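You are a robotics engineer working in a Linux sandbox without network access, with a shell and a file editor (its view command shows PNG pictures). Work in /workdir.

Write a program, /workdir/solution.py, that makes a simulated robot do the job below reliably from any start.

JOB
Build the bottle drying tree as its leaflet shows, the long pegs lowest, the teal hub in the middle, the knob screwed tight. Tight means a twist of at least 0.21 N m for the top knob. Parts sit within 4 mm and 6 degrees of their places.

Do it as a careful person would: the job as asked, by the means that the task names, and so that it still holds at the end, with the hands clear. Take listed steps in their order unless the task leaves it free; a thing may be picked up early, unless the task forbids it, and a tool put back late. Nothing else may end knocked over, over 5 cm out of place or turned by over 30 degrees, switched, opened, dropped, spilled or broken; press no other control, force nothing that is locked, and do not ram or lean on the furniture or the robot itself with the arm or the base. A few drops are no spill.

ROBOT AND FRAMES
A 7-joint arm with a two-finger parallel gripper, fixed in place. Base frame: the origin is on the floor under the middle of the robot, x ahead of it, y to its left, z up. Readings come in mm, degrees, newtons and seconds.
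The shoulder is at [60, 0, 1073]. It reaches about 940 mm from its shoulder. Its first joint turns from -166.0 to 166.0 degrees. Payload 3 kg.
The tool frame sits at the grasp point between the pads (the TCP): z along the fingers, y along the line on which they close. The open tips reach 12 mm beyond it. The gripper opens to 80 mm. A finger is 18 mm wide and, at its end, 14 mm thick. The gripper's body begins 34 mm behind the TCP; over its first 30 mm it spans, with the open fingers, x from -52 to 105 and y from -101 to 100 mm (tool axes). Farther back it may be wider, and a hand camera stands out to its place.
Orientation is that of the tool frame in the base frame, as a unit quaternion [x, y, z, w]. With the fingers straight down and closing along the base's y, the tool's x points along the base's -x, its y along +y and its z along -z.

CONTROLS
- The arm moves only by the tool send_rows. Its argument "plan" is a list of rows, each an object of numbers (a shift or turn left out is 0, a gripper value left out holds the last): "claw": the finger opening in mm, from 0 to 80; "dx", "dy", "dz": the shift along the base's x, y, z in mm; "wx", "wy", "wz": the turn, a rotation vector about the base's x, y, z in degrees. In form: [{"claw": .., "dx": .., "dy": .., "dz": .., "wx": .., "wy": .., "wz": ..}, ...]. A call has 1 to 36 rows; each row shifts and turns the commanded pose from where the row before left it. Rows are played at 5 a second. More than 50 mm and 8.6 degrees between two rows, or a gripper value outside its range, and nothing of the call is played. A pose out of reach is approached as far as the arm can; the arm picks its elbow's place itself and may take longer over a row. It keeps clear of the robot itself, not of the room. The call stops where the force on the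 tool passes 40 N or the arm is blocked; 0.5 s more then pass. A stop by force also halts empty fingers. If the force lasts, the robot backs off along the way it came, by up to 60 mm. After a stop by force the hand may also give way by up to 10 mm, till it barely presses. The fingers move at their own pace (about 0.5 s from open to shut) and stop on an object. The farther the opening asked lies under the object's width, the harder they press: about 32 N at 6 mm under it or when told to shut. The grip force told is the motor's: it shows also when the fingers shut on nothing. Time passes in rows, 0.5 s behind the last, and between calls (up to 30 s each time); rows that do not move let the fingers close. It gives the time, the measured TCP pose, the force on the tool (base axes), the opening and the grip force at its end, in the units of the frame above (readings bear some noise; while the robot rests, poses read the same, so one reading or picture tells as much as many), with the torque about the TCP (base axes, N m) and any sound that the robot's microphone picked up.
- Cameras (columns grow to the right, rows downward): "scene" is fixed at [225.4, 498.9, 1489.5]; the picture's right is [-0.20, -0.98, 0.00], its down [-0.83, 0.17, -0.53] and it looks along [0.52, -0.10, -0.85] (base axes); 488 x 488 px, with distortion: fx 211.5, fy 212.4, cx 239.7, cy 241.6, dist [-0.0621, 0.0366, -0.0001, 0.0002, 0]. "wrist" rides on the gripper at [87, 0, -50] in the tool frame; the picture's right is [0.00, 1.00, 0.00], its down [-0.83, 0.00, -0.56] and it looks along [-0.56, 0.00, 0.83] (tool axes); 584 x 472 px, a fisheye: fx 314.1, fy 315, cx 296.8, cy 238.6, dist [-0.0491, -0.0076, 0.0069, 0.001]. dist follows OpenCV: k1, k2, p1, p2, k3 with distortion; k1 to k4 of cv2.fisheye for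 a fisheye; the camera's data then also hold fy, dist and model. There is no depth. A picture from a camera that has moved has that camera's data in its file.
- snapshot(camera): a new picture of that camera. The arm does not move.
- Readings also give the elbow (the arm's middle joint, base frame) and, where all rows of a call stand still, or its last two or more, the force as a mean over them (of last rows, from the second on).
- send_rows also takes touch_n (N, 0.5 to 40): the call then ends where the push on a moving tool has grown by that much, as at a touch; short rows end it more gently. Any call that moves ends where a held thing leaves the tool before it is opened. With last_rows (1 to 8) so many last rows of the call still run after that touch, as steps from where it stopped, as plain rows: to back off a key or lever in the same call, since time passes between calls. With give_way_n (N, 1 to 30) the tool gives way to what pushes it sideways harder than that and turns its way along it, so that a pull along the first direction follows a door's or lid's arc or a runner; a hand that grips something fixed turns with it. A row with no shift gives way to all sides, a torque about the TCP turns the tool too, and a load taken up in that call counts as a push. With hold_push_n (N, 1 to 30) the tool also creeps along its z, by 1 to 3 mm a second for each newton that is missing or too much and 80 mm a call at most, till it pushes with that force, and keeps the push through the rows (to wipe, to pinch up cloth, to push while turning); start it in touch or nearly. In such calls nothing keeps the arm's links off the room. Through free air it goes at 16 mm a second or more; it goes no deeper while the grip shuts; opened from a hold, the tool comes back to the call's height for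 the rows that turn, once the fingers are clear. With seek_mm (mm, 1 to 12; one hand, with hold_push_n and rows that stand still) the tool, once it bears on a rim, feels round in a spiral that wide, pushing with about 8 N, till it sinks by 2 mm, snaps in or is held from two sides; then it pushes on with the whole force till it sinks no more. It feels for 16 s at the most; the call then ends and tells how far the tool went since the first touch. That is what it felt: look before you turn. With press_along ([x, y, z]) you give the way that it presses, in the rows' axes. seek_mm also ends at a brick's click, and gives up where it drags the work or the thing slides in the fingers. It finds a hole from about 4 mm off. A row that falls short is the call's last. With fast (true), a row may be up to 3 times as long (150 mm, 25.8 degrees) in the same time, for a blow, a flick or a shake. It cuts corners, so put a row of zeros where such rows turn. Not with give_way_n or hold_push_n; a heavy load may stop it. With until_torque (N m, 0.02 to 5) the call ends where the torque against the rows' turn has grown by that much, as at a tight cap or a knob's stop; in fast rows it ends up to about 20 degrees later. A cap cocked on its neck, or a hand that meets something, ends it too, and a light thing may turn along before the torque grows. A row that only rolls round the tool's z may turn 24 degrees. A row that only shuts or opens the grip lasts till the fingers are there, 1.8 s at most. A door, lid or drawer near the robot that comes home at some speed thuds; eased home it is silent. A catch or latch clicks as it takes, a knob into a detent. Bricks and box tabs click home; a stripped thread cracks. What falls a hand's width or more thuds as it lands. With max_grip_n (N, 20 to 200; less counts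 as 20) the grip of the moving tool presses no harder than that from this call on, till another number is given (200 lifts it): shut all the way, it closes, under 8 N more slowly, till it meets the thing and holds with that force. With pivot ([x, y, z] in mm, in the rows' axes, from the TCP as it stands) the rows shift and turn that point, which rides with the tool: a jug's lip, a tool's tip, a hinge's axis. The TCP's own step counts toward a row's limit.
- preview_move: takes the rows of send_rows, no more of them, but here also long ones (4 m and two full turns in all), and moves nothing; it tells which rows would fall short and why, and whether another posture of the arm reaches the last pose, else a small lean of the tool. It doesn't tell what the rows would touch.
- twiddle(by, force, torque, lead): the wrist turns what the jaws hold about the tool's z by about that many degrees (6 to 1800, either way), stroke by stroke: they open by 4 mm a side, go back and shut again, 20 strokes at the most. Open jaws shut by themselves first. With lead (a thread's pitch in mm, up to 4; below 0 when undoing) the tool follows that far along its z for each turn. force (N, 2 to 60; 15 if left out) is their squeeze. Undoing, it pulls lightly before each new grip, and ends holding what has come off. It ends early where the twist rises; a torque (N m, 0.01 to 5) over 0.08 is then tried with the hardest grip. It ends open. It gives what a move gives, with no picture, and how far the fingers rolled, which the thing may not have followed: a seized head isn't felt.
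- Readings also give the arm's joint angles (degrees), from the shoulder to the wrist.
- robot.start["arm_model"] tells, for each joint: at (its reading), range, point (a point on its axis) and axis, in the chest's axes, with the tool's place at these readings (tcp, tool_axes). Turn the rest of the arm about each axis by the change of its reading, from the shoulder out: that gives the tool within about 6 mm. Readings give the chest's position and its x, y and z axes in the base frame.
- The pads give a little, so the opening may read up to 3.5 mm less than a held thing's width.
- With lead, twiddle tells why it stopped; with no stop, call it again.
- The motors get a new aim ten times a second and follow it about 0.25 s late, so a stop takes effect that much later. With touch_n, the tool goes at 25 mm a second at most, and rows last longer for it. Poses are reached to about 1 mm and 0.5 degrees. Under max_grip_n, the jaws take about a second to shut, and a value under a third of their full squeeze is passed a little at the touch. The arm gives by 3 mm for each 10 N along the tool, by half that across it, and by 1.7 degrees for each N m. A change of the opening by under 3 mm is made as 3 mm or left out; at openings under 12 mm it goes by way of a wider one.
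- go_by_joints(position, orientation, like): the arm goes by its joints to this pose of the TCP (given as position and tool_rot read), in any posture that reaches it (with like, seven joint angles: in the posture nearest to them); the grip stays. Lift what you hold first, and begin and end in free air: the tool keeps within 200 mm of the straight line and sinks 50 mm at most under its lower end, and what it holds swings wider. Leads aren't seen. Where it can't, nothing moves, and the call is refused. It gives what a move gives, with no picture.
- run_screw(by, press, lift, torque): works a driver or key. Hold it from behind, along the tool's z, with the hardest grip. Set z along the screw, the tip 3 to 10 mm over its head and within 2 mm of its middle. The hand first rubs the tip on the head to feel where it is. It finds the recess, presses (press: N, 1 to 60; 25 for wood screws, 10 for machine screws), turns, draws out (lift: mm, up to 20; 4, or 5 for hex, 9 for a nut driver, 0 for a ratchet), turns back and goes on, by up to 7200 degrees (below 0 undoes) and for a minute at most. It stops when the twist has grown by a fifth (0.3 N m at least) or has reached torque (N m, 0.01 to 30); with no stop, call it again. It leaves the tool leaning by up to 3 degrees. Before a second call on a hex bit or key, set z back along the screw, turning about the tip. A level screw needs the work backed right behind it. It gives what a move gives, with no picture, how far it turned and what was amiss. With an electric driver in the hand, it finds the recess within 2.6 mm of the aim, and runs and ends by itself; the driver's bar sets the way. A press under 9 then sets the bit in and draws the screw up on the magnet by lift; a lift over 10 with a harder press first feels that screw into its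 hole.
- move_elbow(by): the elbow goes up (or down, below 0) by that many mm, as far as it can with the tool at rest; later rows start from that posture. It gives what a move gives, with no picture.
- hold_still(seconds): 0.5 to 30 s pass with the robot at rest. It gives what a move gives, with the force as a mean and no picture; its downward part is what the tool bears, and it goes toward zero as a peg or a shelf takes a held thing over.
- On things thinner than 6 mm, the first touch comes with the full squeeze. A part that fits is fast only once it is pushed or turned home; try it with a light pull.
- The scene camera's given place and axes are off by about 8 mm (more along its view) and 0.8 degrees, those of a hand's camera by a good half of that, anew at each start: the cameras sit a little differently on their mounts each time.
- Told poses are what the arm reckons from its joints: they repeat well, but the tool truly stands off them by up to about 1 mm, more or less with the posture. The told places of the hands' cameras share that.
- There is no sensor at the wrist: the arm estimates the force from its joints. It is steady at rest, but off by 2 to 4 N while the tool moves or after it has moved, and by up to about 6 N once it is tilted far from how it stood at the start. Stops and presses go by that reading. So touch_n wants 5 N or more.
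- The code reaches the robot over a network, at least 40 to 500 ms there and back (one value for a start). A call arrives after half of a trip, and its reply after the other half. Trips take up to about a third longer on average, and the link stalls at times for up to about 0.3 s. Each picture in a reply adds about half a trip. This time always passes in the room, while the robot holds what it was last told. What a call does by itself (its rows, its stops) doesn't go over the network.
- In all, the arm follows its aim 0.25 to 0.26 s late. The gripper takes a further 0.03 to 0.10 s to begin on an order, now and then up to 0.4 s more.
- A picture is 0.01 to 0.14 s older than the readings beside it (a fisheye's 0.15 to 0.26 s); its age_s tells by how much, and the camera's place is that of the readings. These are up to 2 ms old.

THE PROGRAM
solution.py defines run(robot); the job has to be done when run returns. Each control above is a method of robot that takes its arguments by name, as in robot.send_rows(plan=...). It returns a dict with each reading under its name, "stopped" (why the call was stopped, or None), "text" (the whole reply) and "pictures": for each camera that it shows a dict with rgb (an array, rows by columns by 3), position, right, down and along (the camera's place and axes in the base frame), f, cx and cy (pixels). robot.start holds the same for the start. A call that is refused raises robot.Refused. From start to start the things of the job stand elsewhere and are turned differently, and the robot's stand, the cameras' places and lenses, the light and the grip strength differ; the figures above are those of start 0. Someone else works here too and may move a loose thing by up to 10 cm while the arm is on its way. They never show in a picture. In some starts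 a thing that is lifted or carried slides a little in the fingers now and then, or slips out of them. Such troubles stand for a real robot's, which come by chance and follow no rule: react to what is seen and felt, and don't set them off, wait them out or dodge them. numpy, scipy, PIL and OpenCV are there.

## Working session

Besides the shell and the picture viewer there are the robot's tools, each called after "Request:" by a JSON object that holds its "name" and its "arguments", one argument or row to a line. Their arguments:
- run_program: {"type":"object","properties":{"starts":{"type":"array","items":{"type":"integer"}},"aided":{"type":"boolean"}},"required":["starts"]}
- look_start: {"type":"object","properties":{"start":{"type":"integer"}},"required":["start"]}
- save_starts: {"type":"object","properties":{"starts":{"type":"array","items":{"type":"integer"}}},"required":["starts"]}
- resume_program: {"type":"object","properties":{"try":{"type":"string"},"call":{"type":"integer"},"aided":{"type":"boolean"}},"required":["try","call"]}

Start 0 reads:
time_s: 0.0
position: [412.2, 251.5, 1106.5]
tool_rot: [0.0, 1.0, 0.0, -0.001]
ft_force: [0.0, 0.0, 0.0]
moment: [0.0, 0.0, 0.0]
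finger_gap: 80.0
grasp_force: 0.0
joint angles: [34.6, -21.5, 0.8, 135.9, 0.4, 65.6, 35.2]
elbow: [26.9, -21.0, 1396.9]
chest position: [0.1, -0.0, 1073.0]
chest axes: [[1.0, 0.0004, 0.0], [-0.0004, 1.0, 0.0], [0.0, 0.0, 1.0]]
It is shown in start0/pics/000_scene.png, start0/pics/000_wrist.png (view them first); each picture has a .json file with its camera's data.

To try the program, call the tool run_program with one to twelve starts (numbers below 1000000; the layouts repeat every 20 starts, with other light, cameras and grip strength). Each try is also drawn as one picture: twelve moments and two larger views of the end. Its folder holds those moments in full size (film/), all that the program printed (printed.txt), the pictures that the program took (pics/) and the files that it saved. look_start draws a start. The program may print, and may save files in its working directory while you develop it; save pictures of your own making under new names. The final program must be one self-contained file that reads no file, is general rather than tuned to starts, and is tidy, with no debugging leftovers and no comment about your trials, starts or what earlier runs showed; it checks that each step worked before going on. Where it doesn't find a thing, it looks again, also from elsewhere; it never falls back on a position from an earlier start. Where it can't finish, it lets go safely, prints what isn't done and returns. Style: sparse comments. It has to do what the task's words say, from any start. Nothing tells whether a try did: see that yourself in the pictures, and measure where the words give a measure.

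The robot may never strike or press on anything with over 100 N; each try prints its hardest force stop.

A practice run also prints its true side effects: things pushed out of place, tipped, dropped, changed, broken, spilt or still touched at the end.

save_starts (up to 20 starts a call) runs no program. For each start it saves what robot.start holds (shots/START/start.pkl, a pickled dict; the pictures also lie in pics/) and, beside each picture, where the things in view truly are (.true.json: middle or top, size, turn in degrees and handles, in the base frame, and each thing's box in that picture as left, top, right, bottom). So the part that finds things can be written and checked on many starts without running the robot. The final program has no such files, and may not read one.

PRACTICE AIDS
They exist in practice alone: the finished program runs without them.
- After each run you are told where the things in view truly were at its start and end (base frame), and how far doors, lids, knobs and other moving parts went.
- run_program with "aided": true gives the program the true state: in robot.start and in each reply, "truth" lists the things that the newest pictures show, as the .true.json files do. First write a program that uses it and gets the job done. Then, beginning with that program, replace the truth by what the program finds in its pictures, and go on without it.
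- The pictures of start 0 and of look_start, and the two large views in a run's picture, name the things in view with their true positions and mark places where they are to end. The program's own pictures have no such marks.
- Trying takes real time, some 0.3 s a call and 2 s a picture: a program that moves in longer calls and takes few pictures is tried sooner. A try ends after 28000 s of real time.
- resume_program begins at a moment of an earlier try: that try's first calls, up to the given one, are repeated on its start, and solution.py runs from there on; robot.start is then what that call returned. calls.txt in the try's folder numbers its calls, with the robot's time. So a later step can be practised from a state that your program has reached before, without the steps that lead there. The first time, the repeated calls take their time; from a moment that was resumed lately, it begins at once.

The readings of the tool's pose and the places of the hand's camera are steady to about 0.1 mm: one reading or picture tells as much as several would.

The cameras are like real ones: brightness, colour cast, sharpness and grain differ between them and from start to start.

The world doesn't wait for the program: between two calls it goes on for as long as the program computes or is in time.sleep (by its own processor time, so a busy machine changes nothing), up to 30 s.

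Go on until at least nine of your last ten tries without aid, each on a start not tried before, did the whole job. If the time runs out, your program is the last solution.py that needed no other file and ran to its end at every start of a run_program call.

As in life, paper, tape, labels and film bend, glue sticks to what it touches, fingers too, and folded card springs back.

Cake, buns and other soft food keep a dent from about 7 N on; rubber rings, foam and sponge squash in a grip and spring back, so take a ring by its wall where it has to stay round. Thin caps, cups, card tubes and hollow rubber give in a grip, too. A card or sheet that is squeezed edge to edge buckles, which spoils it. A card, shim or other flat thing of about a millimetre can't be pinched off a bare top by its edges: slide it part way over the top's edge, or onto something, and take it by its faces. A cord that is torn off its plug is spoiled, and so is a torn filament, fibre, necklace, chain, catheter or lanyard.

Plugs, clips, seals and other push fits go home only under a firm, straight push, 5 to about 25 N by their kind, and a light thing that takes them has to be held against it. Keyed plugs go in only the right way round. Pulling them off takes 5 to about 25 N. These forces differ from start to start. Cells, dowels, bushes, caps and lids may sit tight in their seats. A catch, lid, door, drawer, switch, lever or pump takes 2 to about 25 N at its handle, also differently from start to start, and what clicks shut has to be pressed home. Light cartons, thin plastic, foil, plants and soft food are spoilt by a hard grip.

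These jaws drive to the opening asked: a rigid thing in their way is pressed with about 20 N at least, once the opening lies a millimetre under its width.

```bash
cd /workdir; ls -laR . | head -50; cat start0/pics/*.json; nproc; free -g; python3 -c "import cv2, scipy, numpy; print(cv2.__version__, scipy.__version__, numpy.__version__)"; pip list 2>/dev/null
```

```text
.:
total 16
drwxr-xr-x  4 agent agent 4096 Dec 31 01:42 .
drwxr-xr-x 22 root  root  4096 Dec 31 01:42 ..
drwxr-xr-x  2 agent agent 4096 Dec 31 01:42 pics
drwxr-xr-x  3 agent agent 4096 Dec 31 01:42 start0

./pics:
total 8
drwxr-xr-x 2 agent agent 4096 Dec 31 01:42 .
drwxr-xr-x 4 agent agent 4096 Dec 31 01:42 ..

./start0:
total 12
drwxr-xr-x 3 agent agent 4096 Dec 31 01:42 .
drwxr-xr-x 4 agent agent 4096 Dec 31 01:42 ..
drwxr-xr-x 2 agent agent 4096 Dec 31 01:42 pics

./start0/pics:
total 728
drwxr-xr-x 2 agent agent   4096 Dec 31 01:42 .
drwxr-xr-x 3 agent agent   4096 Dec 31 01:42 ..
-rw-r--r-- 1 agent agent    275 Jan  1  1970 000_scene.json
-rw-r--r-- 1 agent agent 354214 Jan  1  1970 000_scene.png
-rw-r--r-- 1 agent agent    270 Jan  1  1970 000_wrist.json
-rw-r--r-- 1 agent agent 368750 Jan  1  1970 000_wrist.png
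{"position": [225.4, 498.9, 1489.5], "right": [-0.1968, -0.9805, 0.0], "down": [-0.8326, 0.1671, -0.528], "along": [0.5177, -0.1039, -0.8492], "f": 211.5, "cx": 239.7, "cy": 241.6, "fy": 212.4, "dist": [-0.0621, 0.0366, -0.0001, 0.0002, 0], "model": "radial", "age_s": 0.102}{"position": [325.2, 252.4, 1157.4], "right": [0.0012, 1.0, 0.0006], "down": [0.8277, -0.0013, 0.5611], "along": [0.5611, -0.0002, -0.8277], "f": 314.1, "cx": 296.8, "cy": 238.6, "fy": 315.0, "dist": [-0.0491, -0.0076, 0.0069, 0.001], "model": "fisheye", "age_s": 0.182}2
               total        used        free      shared  buff/cache   available
Mem:               3           0           3           0           0           3
Swap:              0           0           0
4.12.0 1.16.1 2.3.5
```

View /workdir/start0/pics/000_scene.png

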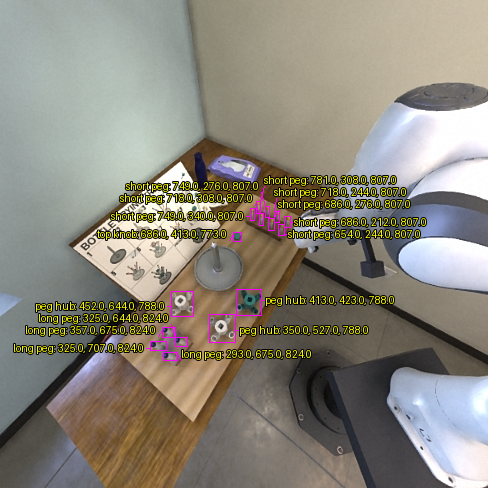

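View /workdir/start0/pics/000_wrist.png

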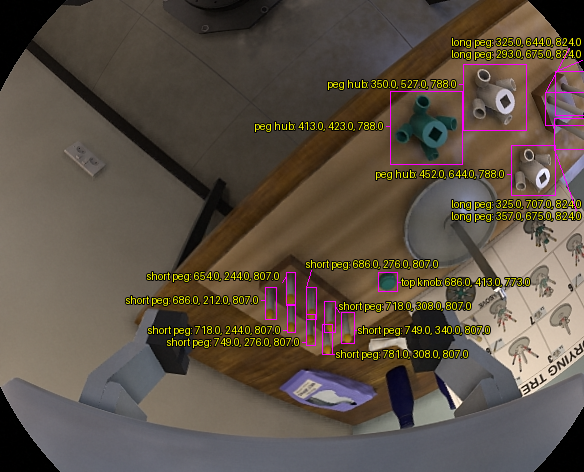

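Request:
{"name": "save_starts", "arguments": {
  "starts": [0,1,2,3,4,5,6,7,8,9,10,11,12,13,14,15,16,17,18,19]
}}

```text
shots/0: start.pkl, pics/000_scene.true.json, pics/000_wrist.true.json
shots/1: start.pkl, pics/000_scene.true.json, pics/000_wrist.true.json
shots/2: start.pkl, pics/000_scene.true.json, pics/000_wrist.true.json
shots/3: start.pkl, pics/000_scene.true.json, pics/000_wrist.true.json
shots/4: start.pkl, pics/000_scene.true.json, pics/000_wrist.true.json
shots/5: start.pkl, pics/000_scene.true.json, pics/000_wrist.true.json
shots/6: start.pkl, pics/000_scene.true.json, pics/000_wrist.true.json
shots/7: start.pkl, pics/000_scene.true.json, pics/000_wrist.true.json
shots/8: start.pkl, pics/000_scene.true.json, pics/000_wrist.true.json
shots/9: start.pkl, pics/000_scene.true.json, pics/000_wrist.true.json
shots/10: start.pkl, pics/000_scene.true.json, pics/000_wrist.true.json
shots/11: start.pkl, pics/000_scene.true.json, pics/000_wrist.true.json
shots/12: start.pkl, pics/000_scene.true.json, pics/000_wrist.true.json
shots/13: start.pkl, pics/000_scene.true.json, pics/000_wrist.true.json
shots/14: start.pkl, pics/000_scene.true.json, pics/000_wrist.true.json
shots/15: start.pkl, pics/000_scene.true.json, pics/000_wrist.true.json
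shots/16: start.pkl, pics/000_scene.true.json, pics/000_wrist.true.json
shots/17: start.pkl, pics/000_scene.true.json, pics/000_wrist.true.json
shots/18: start.pkl, pics/000_scene.true.json, pics/000_wrist.true.json
shots/19: start.pkl, pics/000_scene.true.json, pics/000_wrist.true.json
```

```bash
cd /workdir; ls shots/0 shots/0/pics; cat shots/0/pics/000_scene.true.json; echo; python3 -c "
import pickle
d=pickle.load(open('shots/0/start.pkl','rb'))
for k,v in d.items():
    if k=='pictures':
        for c,p in v.items(): print(c,{a:(b.shape if hasattr(b,'shape') else b) for a,b in p.items()})
    else: print(k,v)
"
```

```text
shots/0:
pics
start.pkl

shots/0/pics:
000_scene.json
000_scene.png
000_scene.true.json
000_wrist.json
000_wrist.png
000_wrist.true.json
{"time_s": 0.0, "things": [{"name": "long peg", "centre": [293.0, 675.0, 824.0], "size": [13.0, 13.0, 125.0], "yaw": -45.0, "tilt": 0, "foot_top_z": [762.0, 887.0], "box": [163, 352, 177, 360]}, {"name": "long peg", "centre": [325.0, 644.0, 824.0], "size": [13.0, 13.0, 125.0], "yaw": -45.0, "tilt": 0, "foot_top_z": [762.0, 887.0], "box": [175, 337, 187, 346]}, {"name": "long peg", "centre": [325.0, 707.0, 824.0], "size": [13.0, 13.0, 125.0], "yaw": -45.0, "tilt": 0, "foot_top_z": [762.0, 887.0], "box": [150, 341, 166, 350]}, {"name": "long peg", "centre": [357.0, 675.0, 824.0], "size": [13.0, 13.0, 125.0], "yaw": -45.0, "tilt": 0, "foot_top_z": [762.0, 887.0], "box": [162, 327, 175, 337]}, {"name": "peg hub", "centre": [452.0, 644.0, 788.0], "size": [94.0, 94.0, 52.0], "yaw": -45.0, "tilt": 0, "foot_top_z": [762.0, 814.0], "box": [171, 291, 193, 316]}, {"name": "short peg", "centre": [654.0, 244.0, 807.0], "size": [13.0, 13.0, 90.0], "yaw": -45.0, "tilt": 0, "foot_top_z": [762.0, 852.0], "box": [278, 224, 284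, 235]}, {"name": "short peg", "centre": [686.0, 212.0, 807.0], "size": [13.0, 13.0, 90.0], "yaw": -45.0, "tilt": 0, "foot_top_z": [762.0, 852.0], "box": [284, 216, 290, 227]}, {"name": "short peg", "centre": [686.0, 276.0, 807.0], "size": [13.0, 13.0, 90.0], "yaw": -45.0, "tilt": 0, "foot_top_z": [762.0, 852.0], "box": [268, 218, 274, 230]}, {"name": "short peg", "centre": [718.0, 244.0, 807.0], "size": [13.0, 13.0, 90.0], "yaw": -45.0, "tilt": 0, "foot_top_z": [762.0, 852.0], "box": [274, 211, 279, 222]}, {"name": "peg hub", "centre": [413.0, 423.0, 788.0], "size": [73.0, 73.0, 52.0], "yaw": -26.0, "tilt": 0, "foot_top_z": [762.0, 814.0], "box": [236, 289, 261, 315]}, {"name": "short peg", "centre": [718.0, 308.0, 807.0], "size": [13.0, 13.0, 90.0], "yaw": -45.0, "tilt": 0, "foot_top_z": [762.0, 852.0], "box": [259, 213, 263, 225]}, {"name": "short peg", "centre": [749.0, 276.0, 807.0], "size": [13.0, 13.0, 90.0], "yaw": -45.0, "tilt": 0, "foot_top_z": [762.0, 852.0], "box": [265, 206, 269, 217]}, {"name": "short peg", "centre": [749.0, 340.0, 807.0], "size": [13.0, 13.0, 90.0], "yaw": -45.0, "tilt": 0, "foot_top_z": [762.0, 852.0], "box": [250, 208, 254, 220]}, {"name": "short peg", "centre": [781.0, 308.0, 807.0], "size": [13.0, 13.0, 90.0], "yaw": -45.0, "tilt": 0, "foot_top_z": [762.0, 852.0], "box": [256, 201, 260, 213]}, {"name": "peg hub", "centre": [350.0, 527.0, 788.0], "size": [94.0, 94.0, 52.0], "yaw": -45.0, "tilt": 0, "foot_top_z": [762.0, 814.0], "box": [209, 314, 235, 342]}, {"name": "top knob", "centre": [686.0, 413.0, 773.0], "size": [32.0, 30.0, 22.0], "yaw": -54.0, "tilt": 0, "foot_top_z": [762.0, 784.0], "box": [233, 232, 241, 241]}]}
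stopped None
text time_s: 0.0
position: [412.2, 251.5, 1106.5]
tool_rot: [0.0, 1.0, 0.0, -0.001]
ft_force: [0.0, 0.0, 0.0]
moment: [0.0, 0.0, 0.0]
finger_gap: 80.0
grasp_force: 0.0
joint angles: [34.6, -21.5, 0.8, 135.9, 0.4, 65.6, 35.2]
elbow: [26.9, -21.0, 1396.9]
chest position: [0.1, -0.0, 1073.0]
chest axes: [[1.0, 0.0004, 0.0], [-0.0004, 1.0, 0.0], [0.0, 0.0, 1.0]]
time_s 0.0
position [412.2, 251.5, 1106.5]
tool_rot [0.0, 1.0, 0.0, -0.001]
ft_force [0.0, 0.0, 0.0]
moment [0.0, 0.0, 0.0]
finger_gap 80.0
grasp_force 0.0
joint angles [34.6, -21.5, 0.8, 135.9, 0.4, 65.6, 35.2]
elbow [26.9, -21.0, 1396.9]
chest position [0.1, -0.0, 1073.0]
chest axes [[1.0, 0.0004, 0.0], [-0.0004, 1.0, 0.0], [0.0, 0.0, 1.0]]
scene {'position': (3,), 'right': (3,), 'down': (3,), 'along': (3,), 'f': 211.5, 'cx': 239.7, 'cy': 241.6, 'fy': 212.4, 'dist': (5,), 'model': 'radial', 'age_s': 0.102, 'rgb': (488, 488, 3)}
wrist {'position': (3,), 'right': (3,), 'down': (3,), 'along': (3,), 'f': 314.1, 'cx': 296.8, 'cy': 238.6, 'fy': 315.0, 'dist': (4,), 'model': 'fisheye', 'age_s': 0.182, 'rgb': (472, 584, 3)}
arm_model {'at': [34.61, -21.45, 0.82, 135.88, 0.37, 65.63, 35.23], 'range': [[-164.0, 164.0], [-99.0, 99.0], [-164.0, 164.0], [6.0, 174.0], [-164.0, 164.0], [-33.0, 179.0], [-209.0, 119.0]], 'point': [[60.0, 0.0, 0.0], [60.0, 0.0, 0.0], [-35.1, -65.6, 294.1], [27.4, -21.1, 324.3], [340.5, 200.7, 240.6], [340.5, 200.7, 240.6], [412.3, 251.5, 133.5]], 'axis': [[0.0, 0.0, 1.0], [-0.568, 0.823, 0.0], [-0.301, -0.2077, 0.9307], [-0.5789, 0.8154, -0.0052], [0.7437, 0.5253, -0.4136], [-0.5767, 0.8169, 0.0006], [-0.0012, -0.0001, -1.0]], 'slides': [False, False, False, False, False, False, False], 'tcp': [412.2, 251.4, 33.5], 'tool_axes': [[-1.0, 0.0001, 0.0012], [0.0001, 1.0, -0.0001], [-0.0012,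 -0.0001, -1.0]]}
```

Request:
{"name": "look_start", "arguments": {
  "start": 1
}}

```text
time_s: 0.0
position: [408.6, 56.7, 1029.5]
tool_rot: [0.0, 1.0, 0.0, 0.0]
ft_force: [0.0, 0.0, 0.0]
moment: [0.0, 0.0, 0.0]
finger_gap: 80.0
grasp_force: 0.0
joint angles: [7.5, -32.3, 1.7, 156.5, 1.1, 55.7, 8.3]
elbow: [-38.1, -9.9, 1383.9]
chest position: [-0.0, 0.1, 1072.9]
chest axes: [[1.0, 0.0, 0.0], [0.0, 1.0, 0.0], [0.0, 0.0, 1.0]]
pictures: runs/002_start1/pics/000_scene.png, runs/002_start1/pics/000_wrist.png
```

```bash
cd /workdir; python3 -c "
import cv2, numpy as np
for cam in ['scene','wrist']:
  for g in range(2):
    ims=[cv2.imread(f'shots/{i}/pics/000_{cam}.png') for i in range(g*10,g*10+10)]
    print([im.shape for im in ims])
    ims=[cv2.resize(im,(488,int(488*ims[0].shape[0]/ims[0].shape[1]))) for im in ims]
    ims+= [ims[0]*0]*2
    cv2.imwrite(f'pics/all_{cam}{g}.png',np.vstack([np.hstack(ims[r*4:r*4+4]) for r in range(3)]))
"; ls -R runs
```

```text
[(488, 488, 3), (488, 488, 3), (488, 488, 3), (488, 488, 3), (488, 488, 3), (488, 488, 3), (488, 488, 3), (488, 488, 3), (488, 488, 3), (488, 488, 3)]
[(488, 488, 3), (488, 488, 3), (488, 488, 3), (488, 488, 3), (488, 488, 3), (488, 488, 3), (488, 488, 3), (488, 488, 3), (488, 488, 3), (488, 488, 3)]
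[(472, 584, 3), (472, 584, 3), (472, 584, 3), (472, 584, 3), (472, 584, 3), (472, 584, 3), (472, 584, 3), (472, 584, 3), (472, 584, 3), (472, 584, 3)]
[(472, 584, 3), (472, 584, 3), (472, 584, 3), (472, 584, 3), (472, 584, 3), (472, 584, 3), (472, 584, 3), (472, 584, 3), (472, 584, 3), (472, 584, 3)]
runs:
002_start1

runs/002_start1:
pics

runs/002_start1/pics:
000_scene.json
000_scene.png
000_wrist.json
000_wrist.png
```

View /workdir/pics/all_scene0.png

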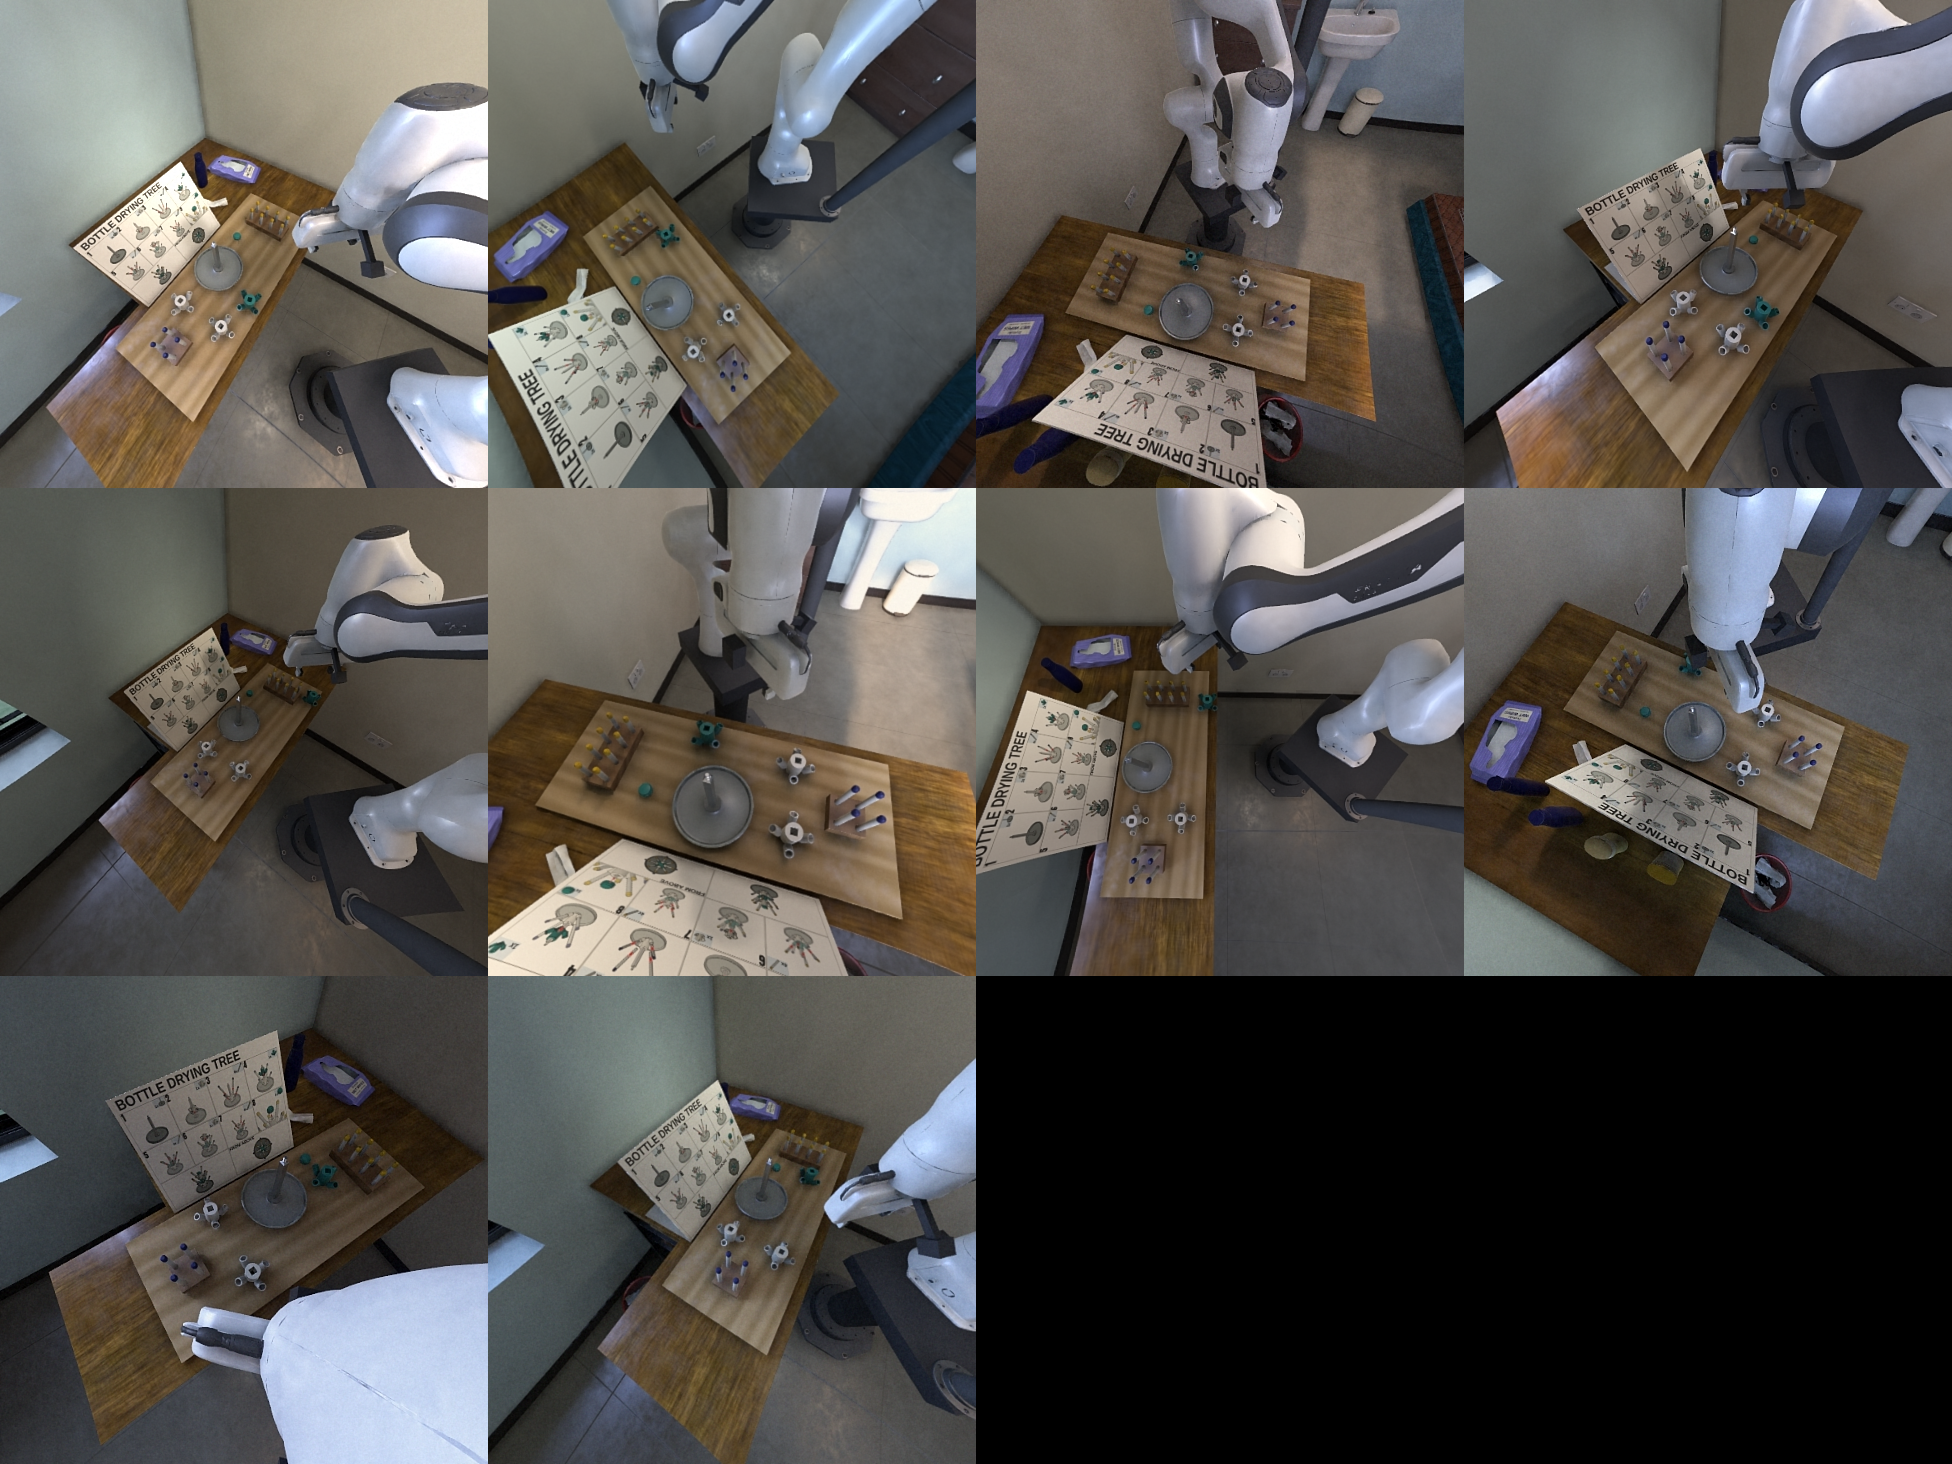

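View /workdir/pics/all_scene1.png

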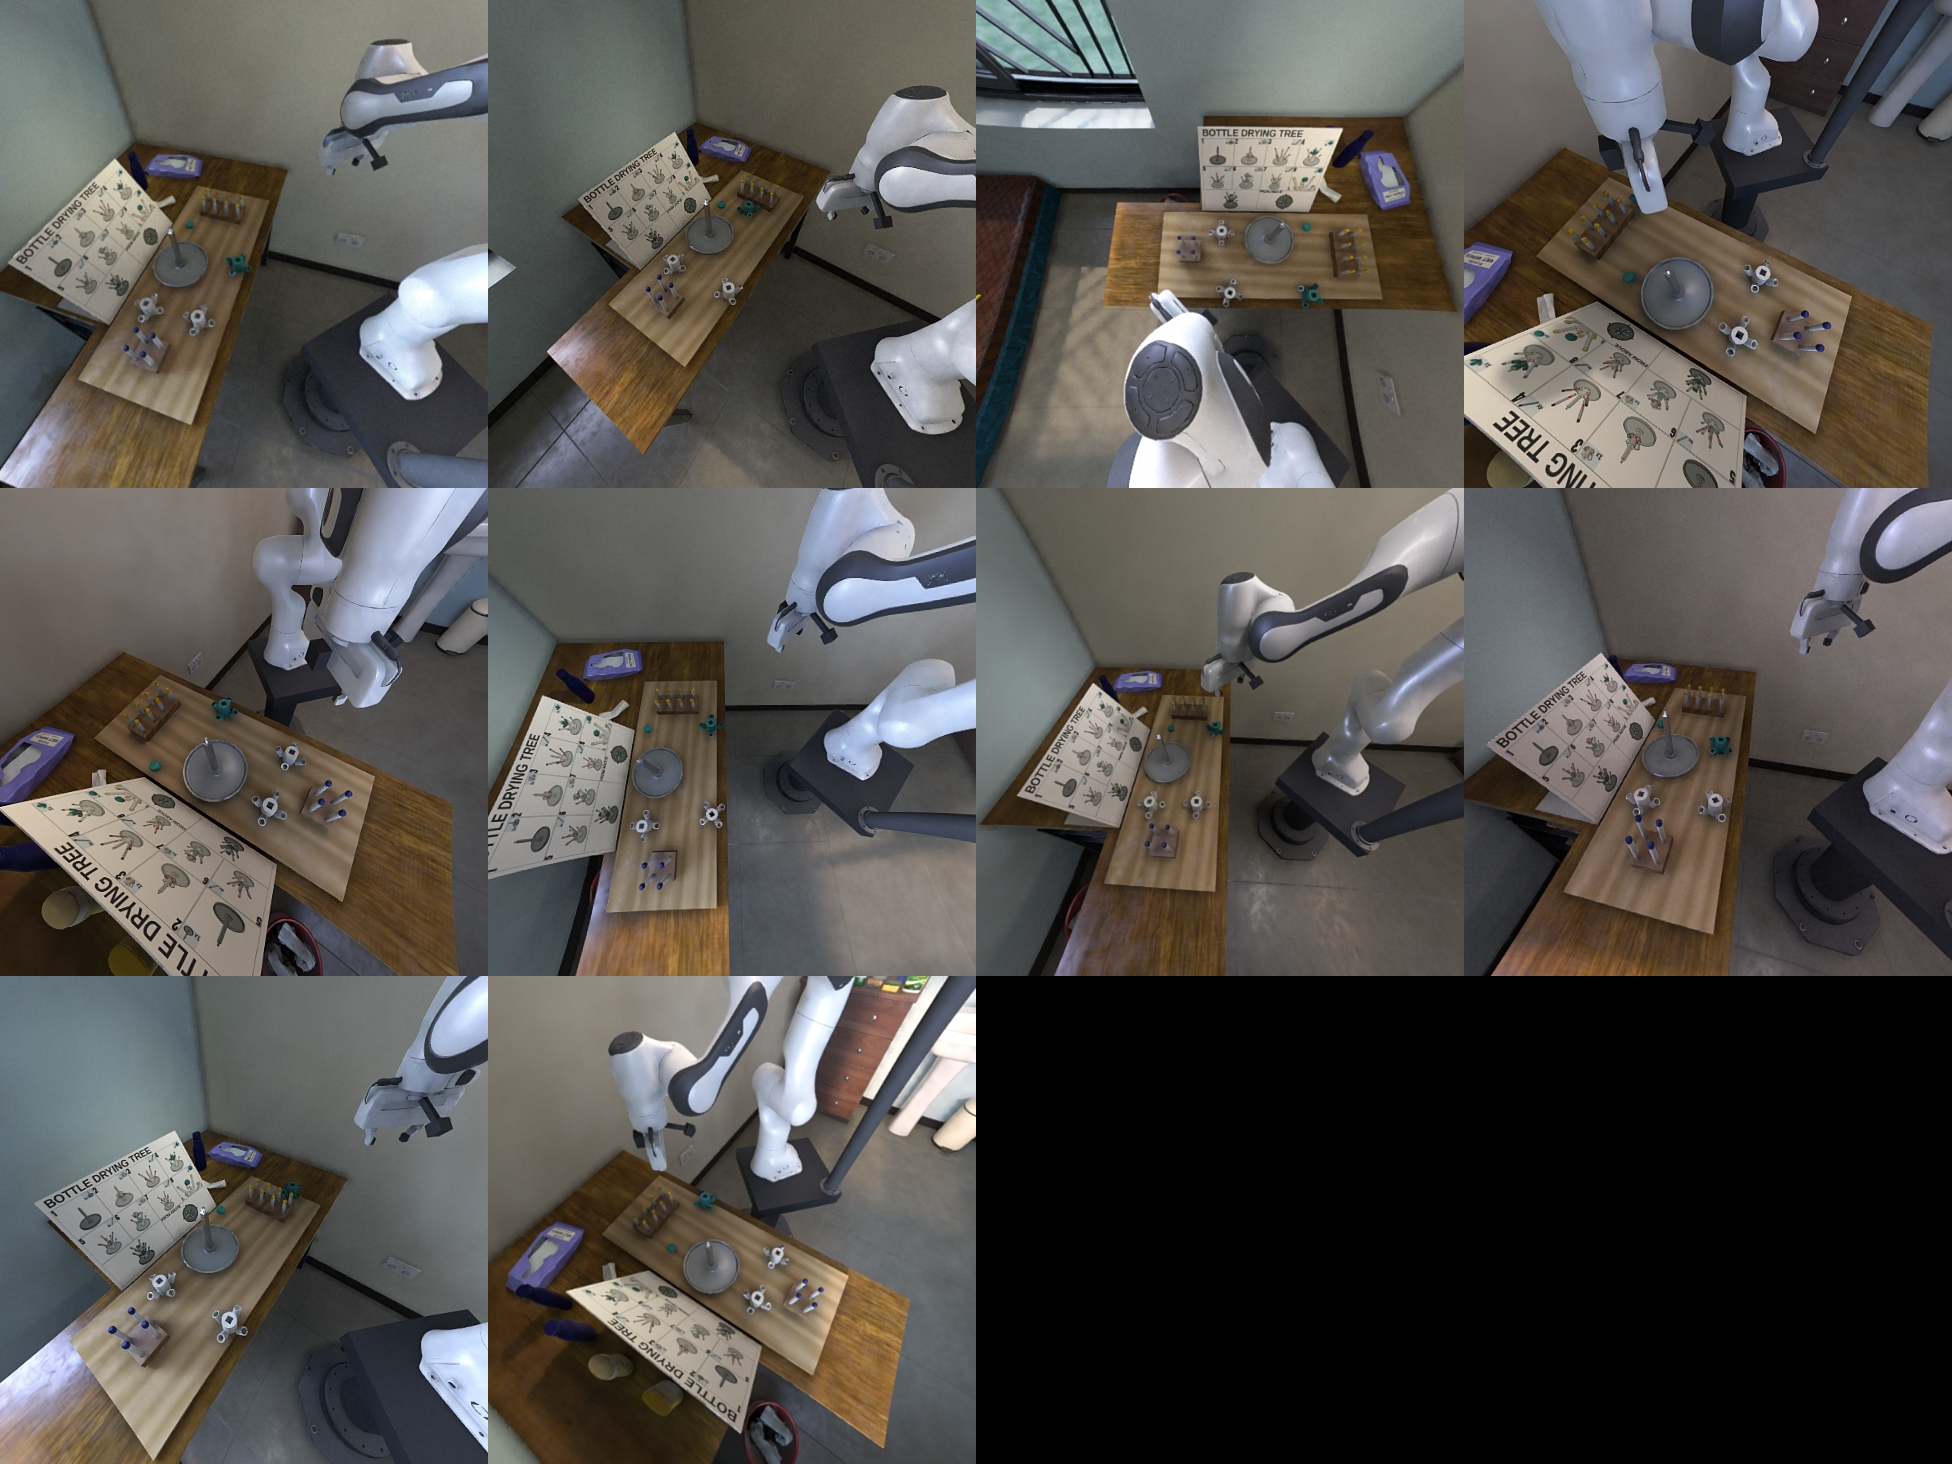

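View /workdir/pics/all_wrist0.png

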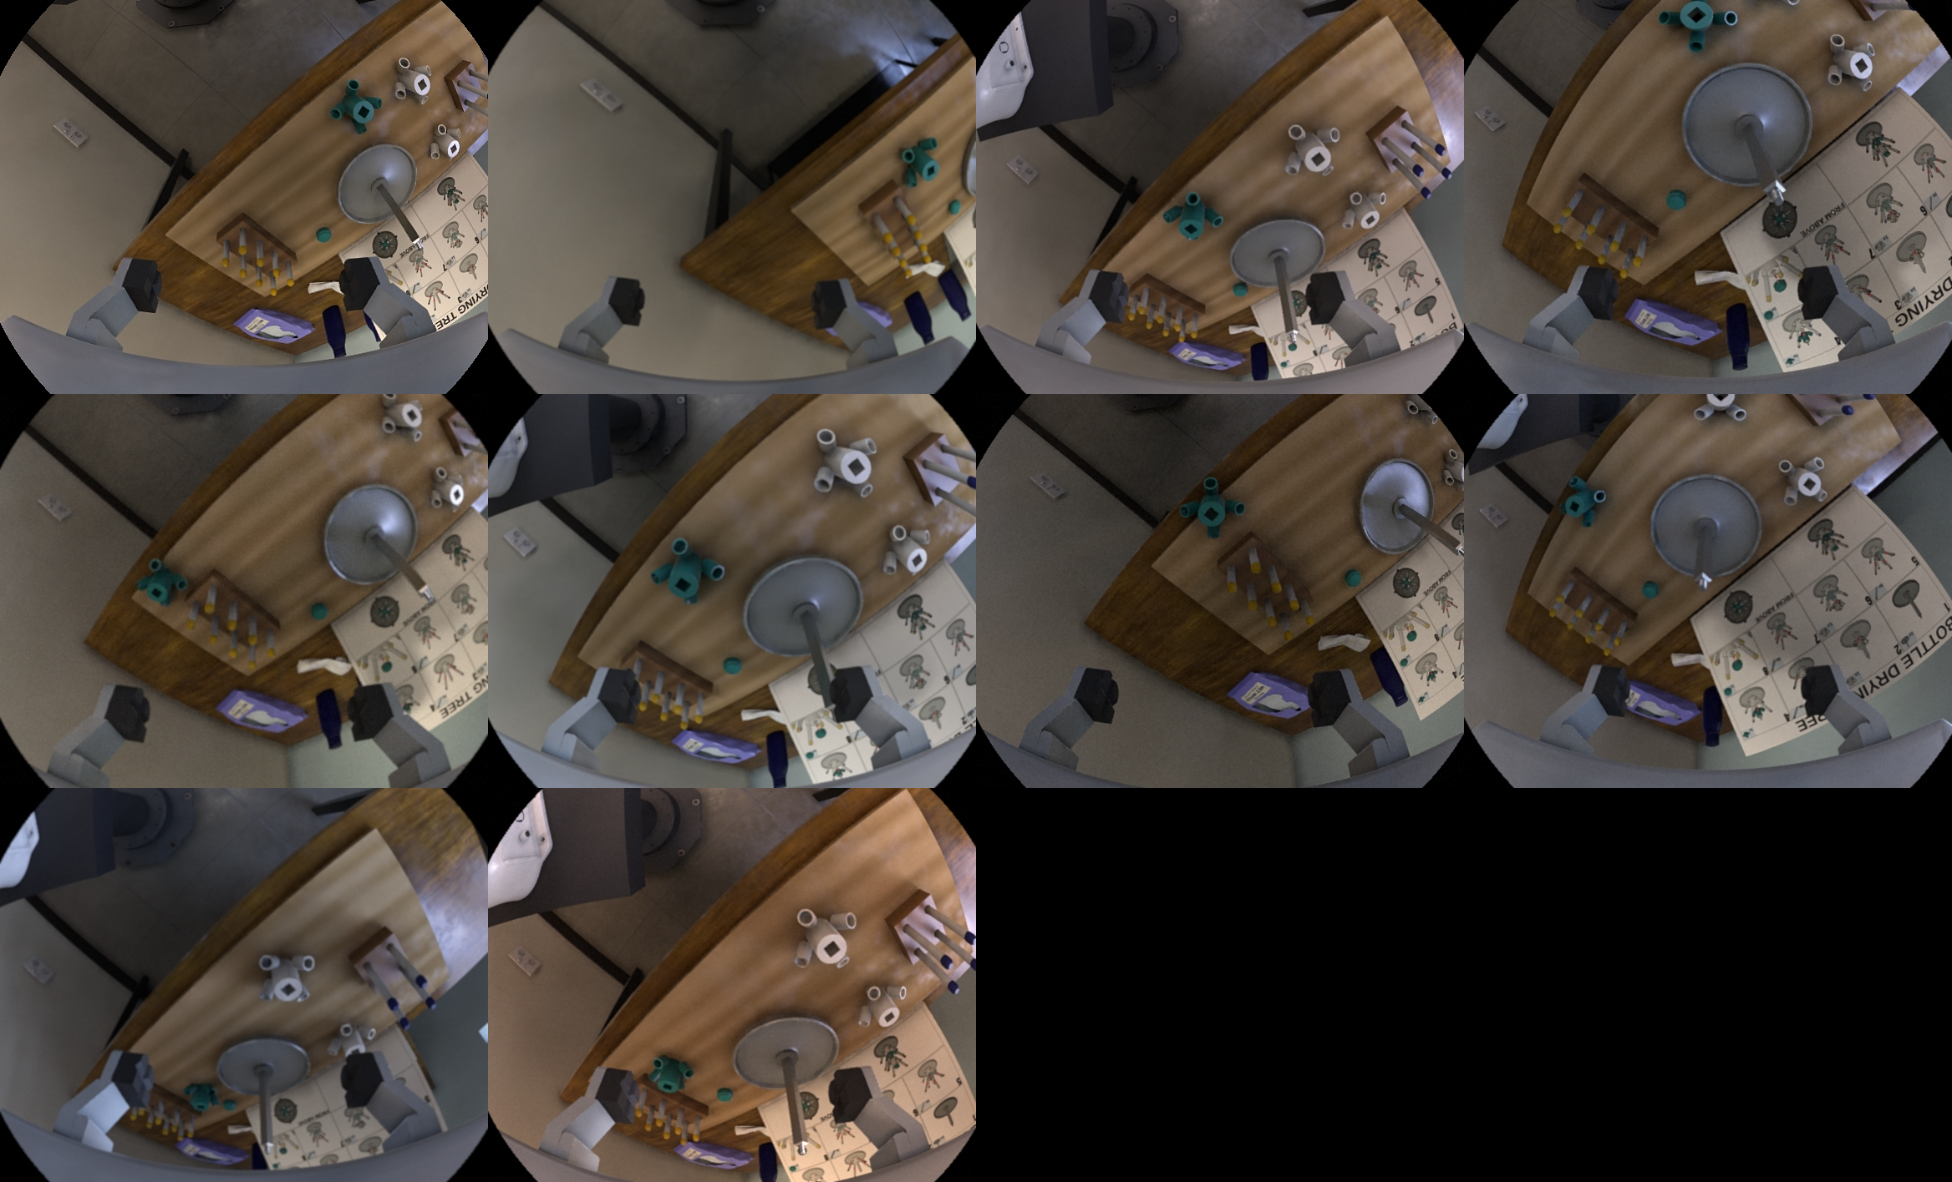

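```bash
cd /workdir; cat > tab.py <<'E'
import json,pickle,numpy as np
for i in range(20):
    d=pickle.load(open(f'shots/{i}/start.pkl','rb'))
    T={}
    for cam in ['scene','wrist']:
        for t in json.load(open(f'shots/{i}/pics/000_{cam}.true.json'))['things']:
            T[(t['name'],tuple(t['centre']))]=t
    print('==',i,d['position'],d['tool_rot'],d['chest position'],d['arm_model']['point'][0], d['scene']['position'], 'wf',d['wrist']['f'],d['wrist']['cx'],d['wrist']['cy'])
    for n in sorted(set(k[0] for k in T)):
        L=[t for k,t in T.items() if k[0]==n]
        if 'hub' in n or 'knob' in n:
            print('  ',n,[(t['centre'],t['size'][0],t['yaw']) for t in L])
        else:
            print('  ',n,len(L),np.mean([t['centre'] for t in L],0).round(0),L[0]['size'],set(t['yaw'] for t in L))
E
python3 tab.py
```

```text
Traceback (most recent call last):
  File "/workdir/tab.py", line 8, in <module>
    print('==',i,d['position'],d['tool_rot'],d['chest position'],d['arm_model']['point'][0], d['scene']['position'], 'wf',d['wrist']['f'],d['wrist']['cx'],d['wrist']['cy'])
                                                                                             ~^^^^^^^^^
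KeyError: 'scene'
```

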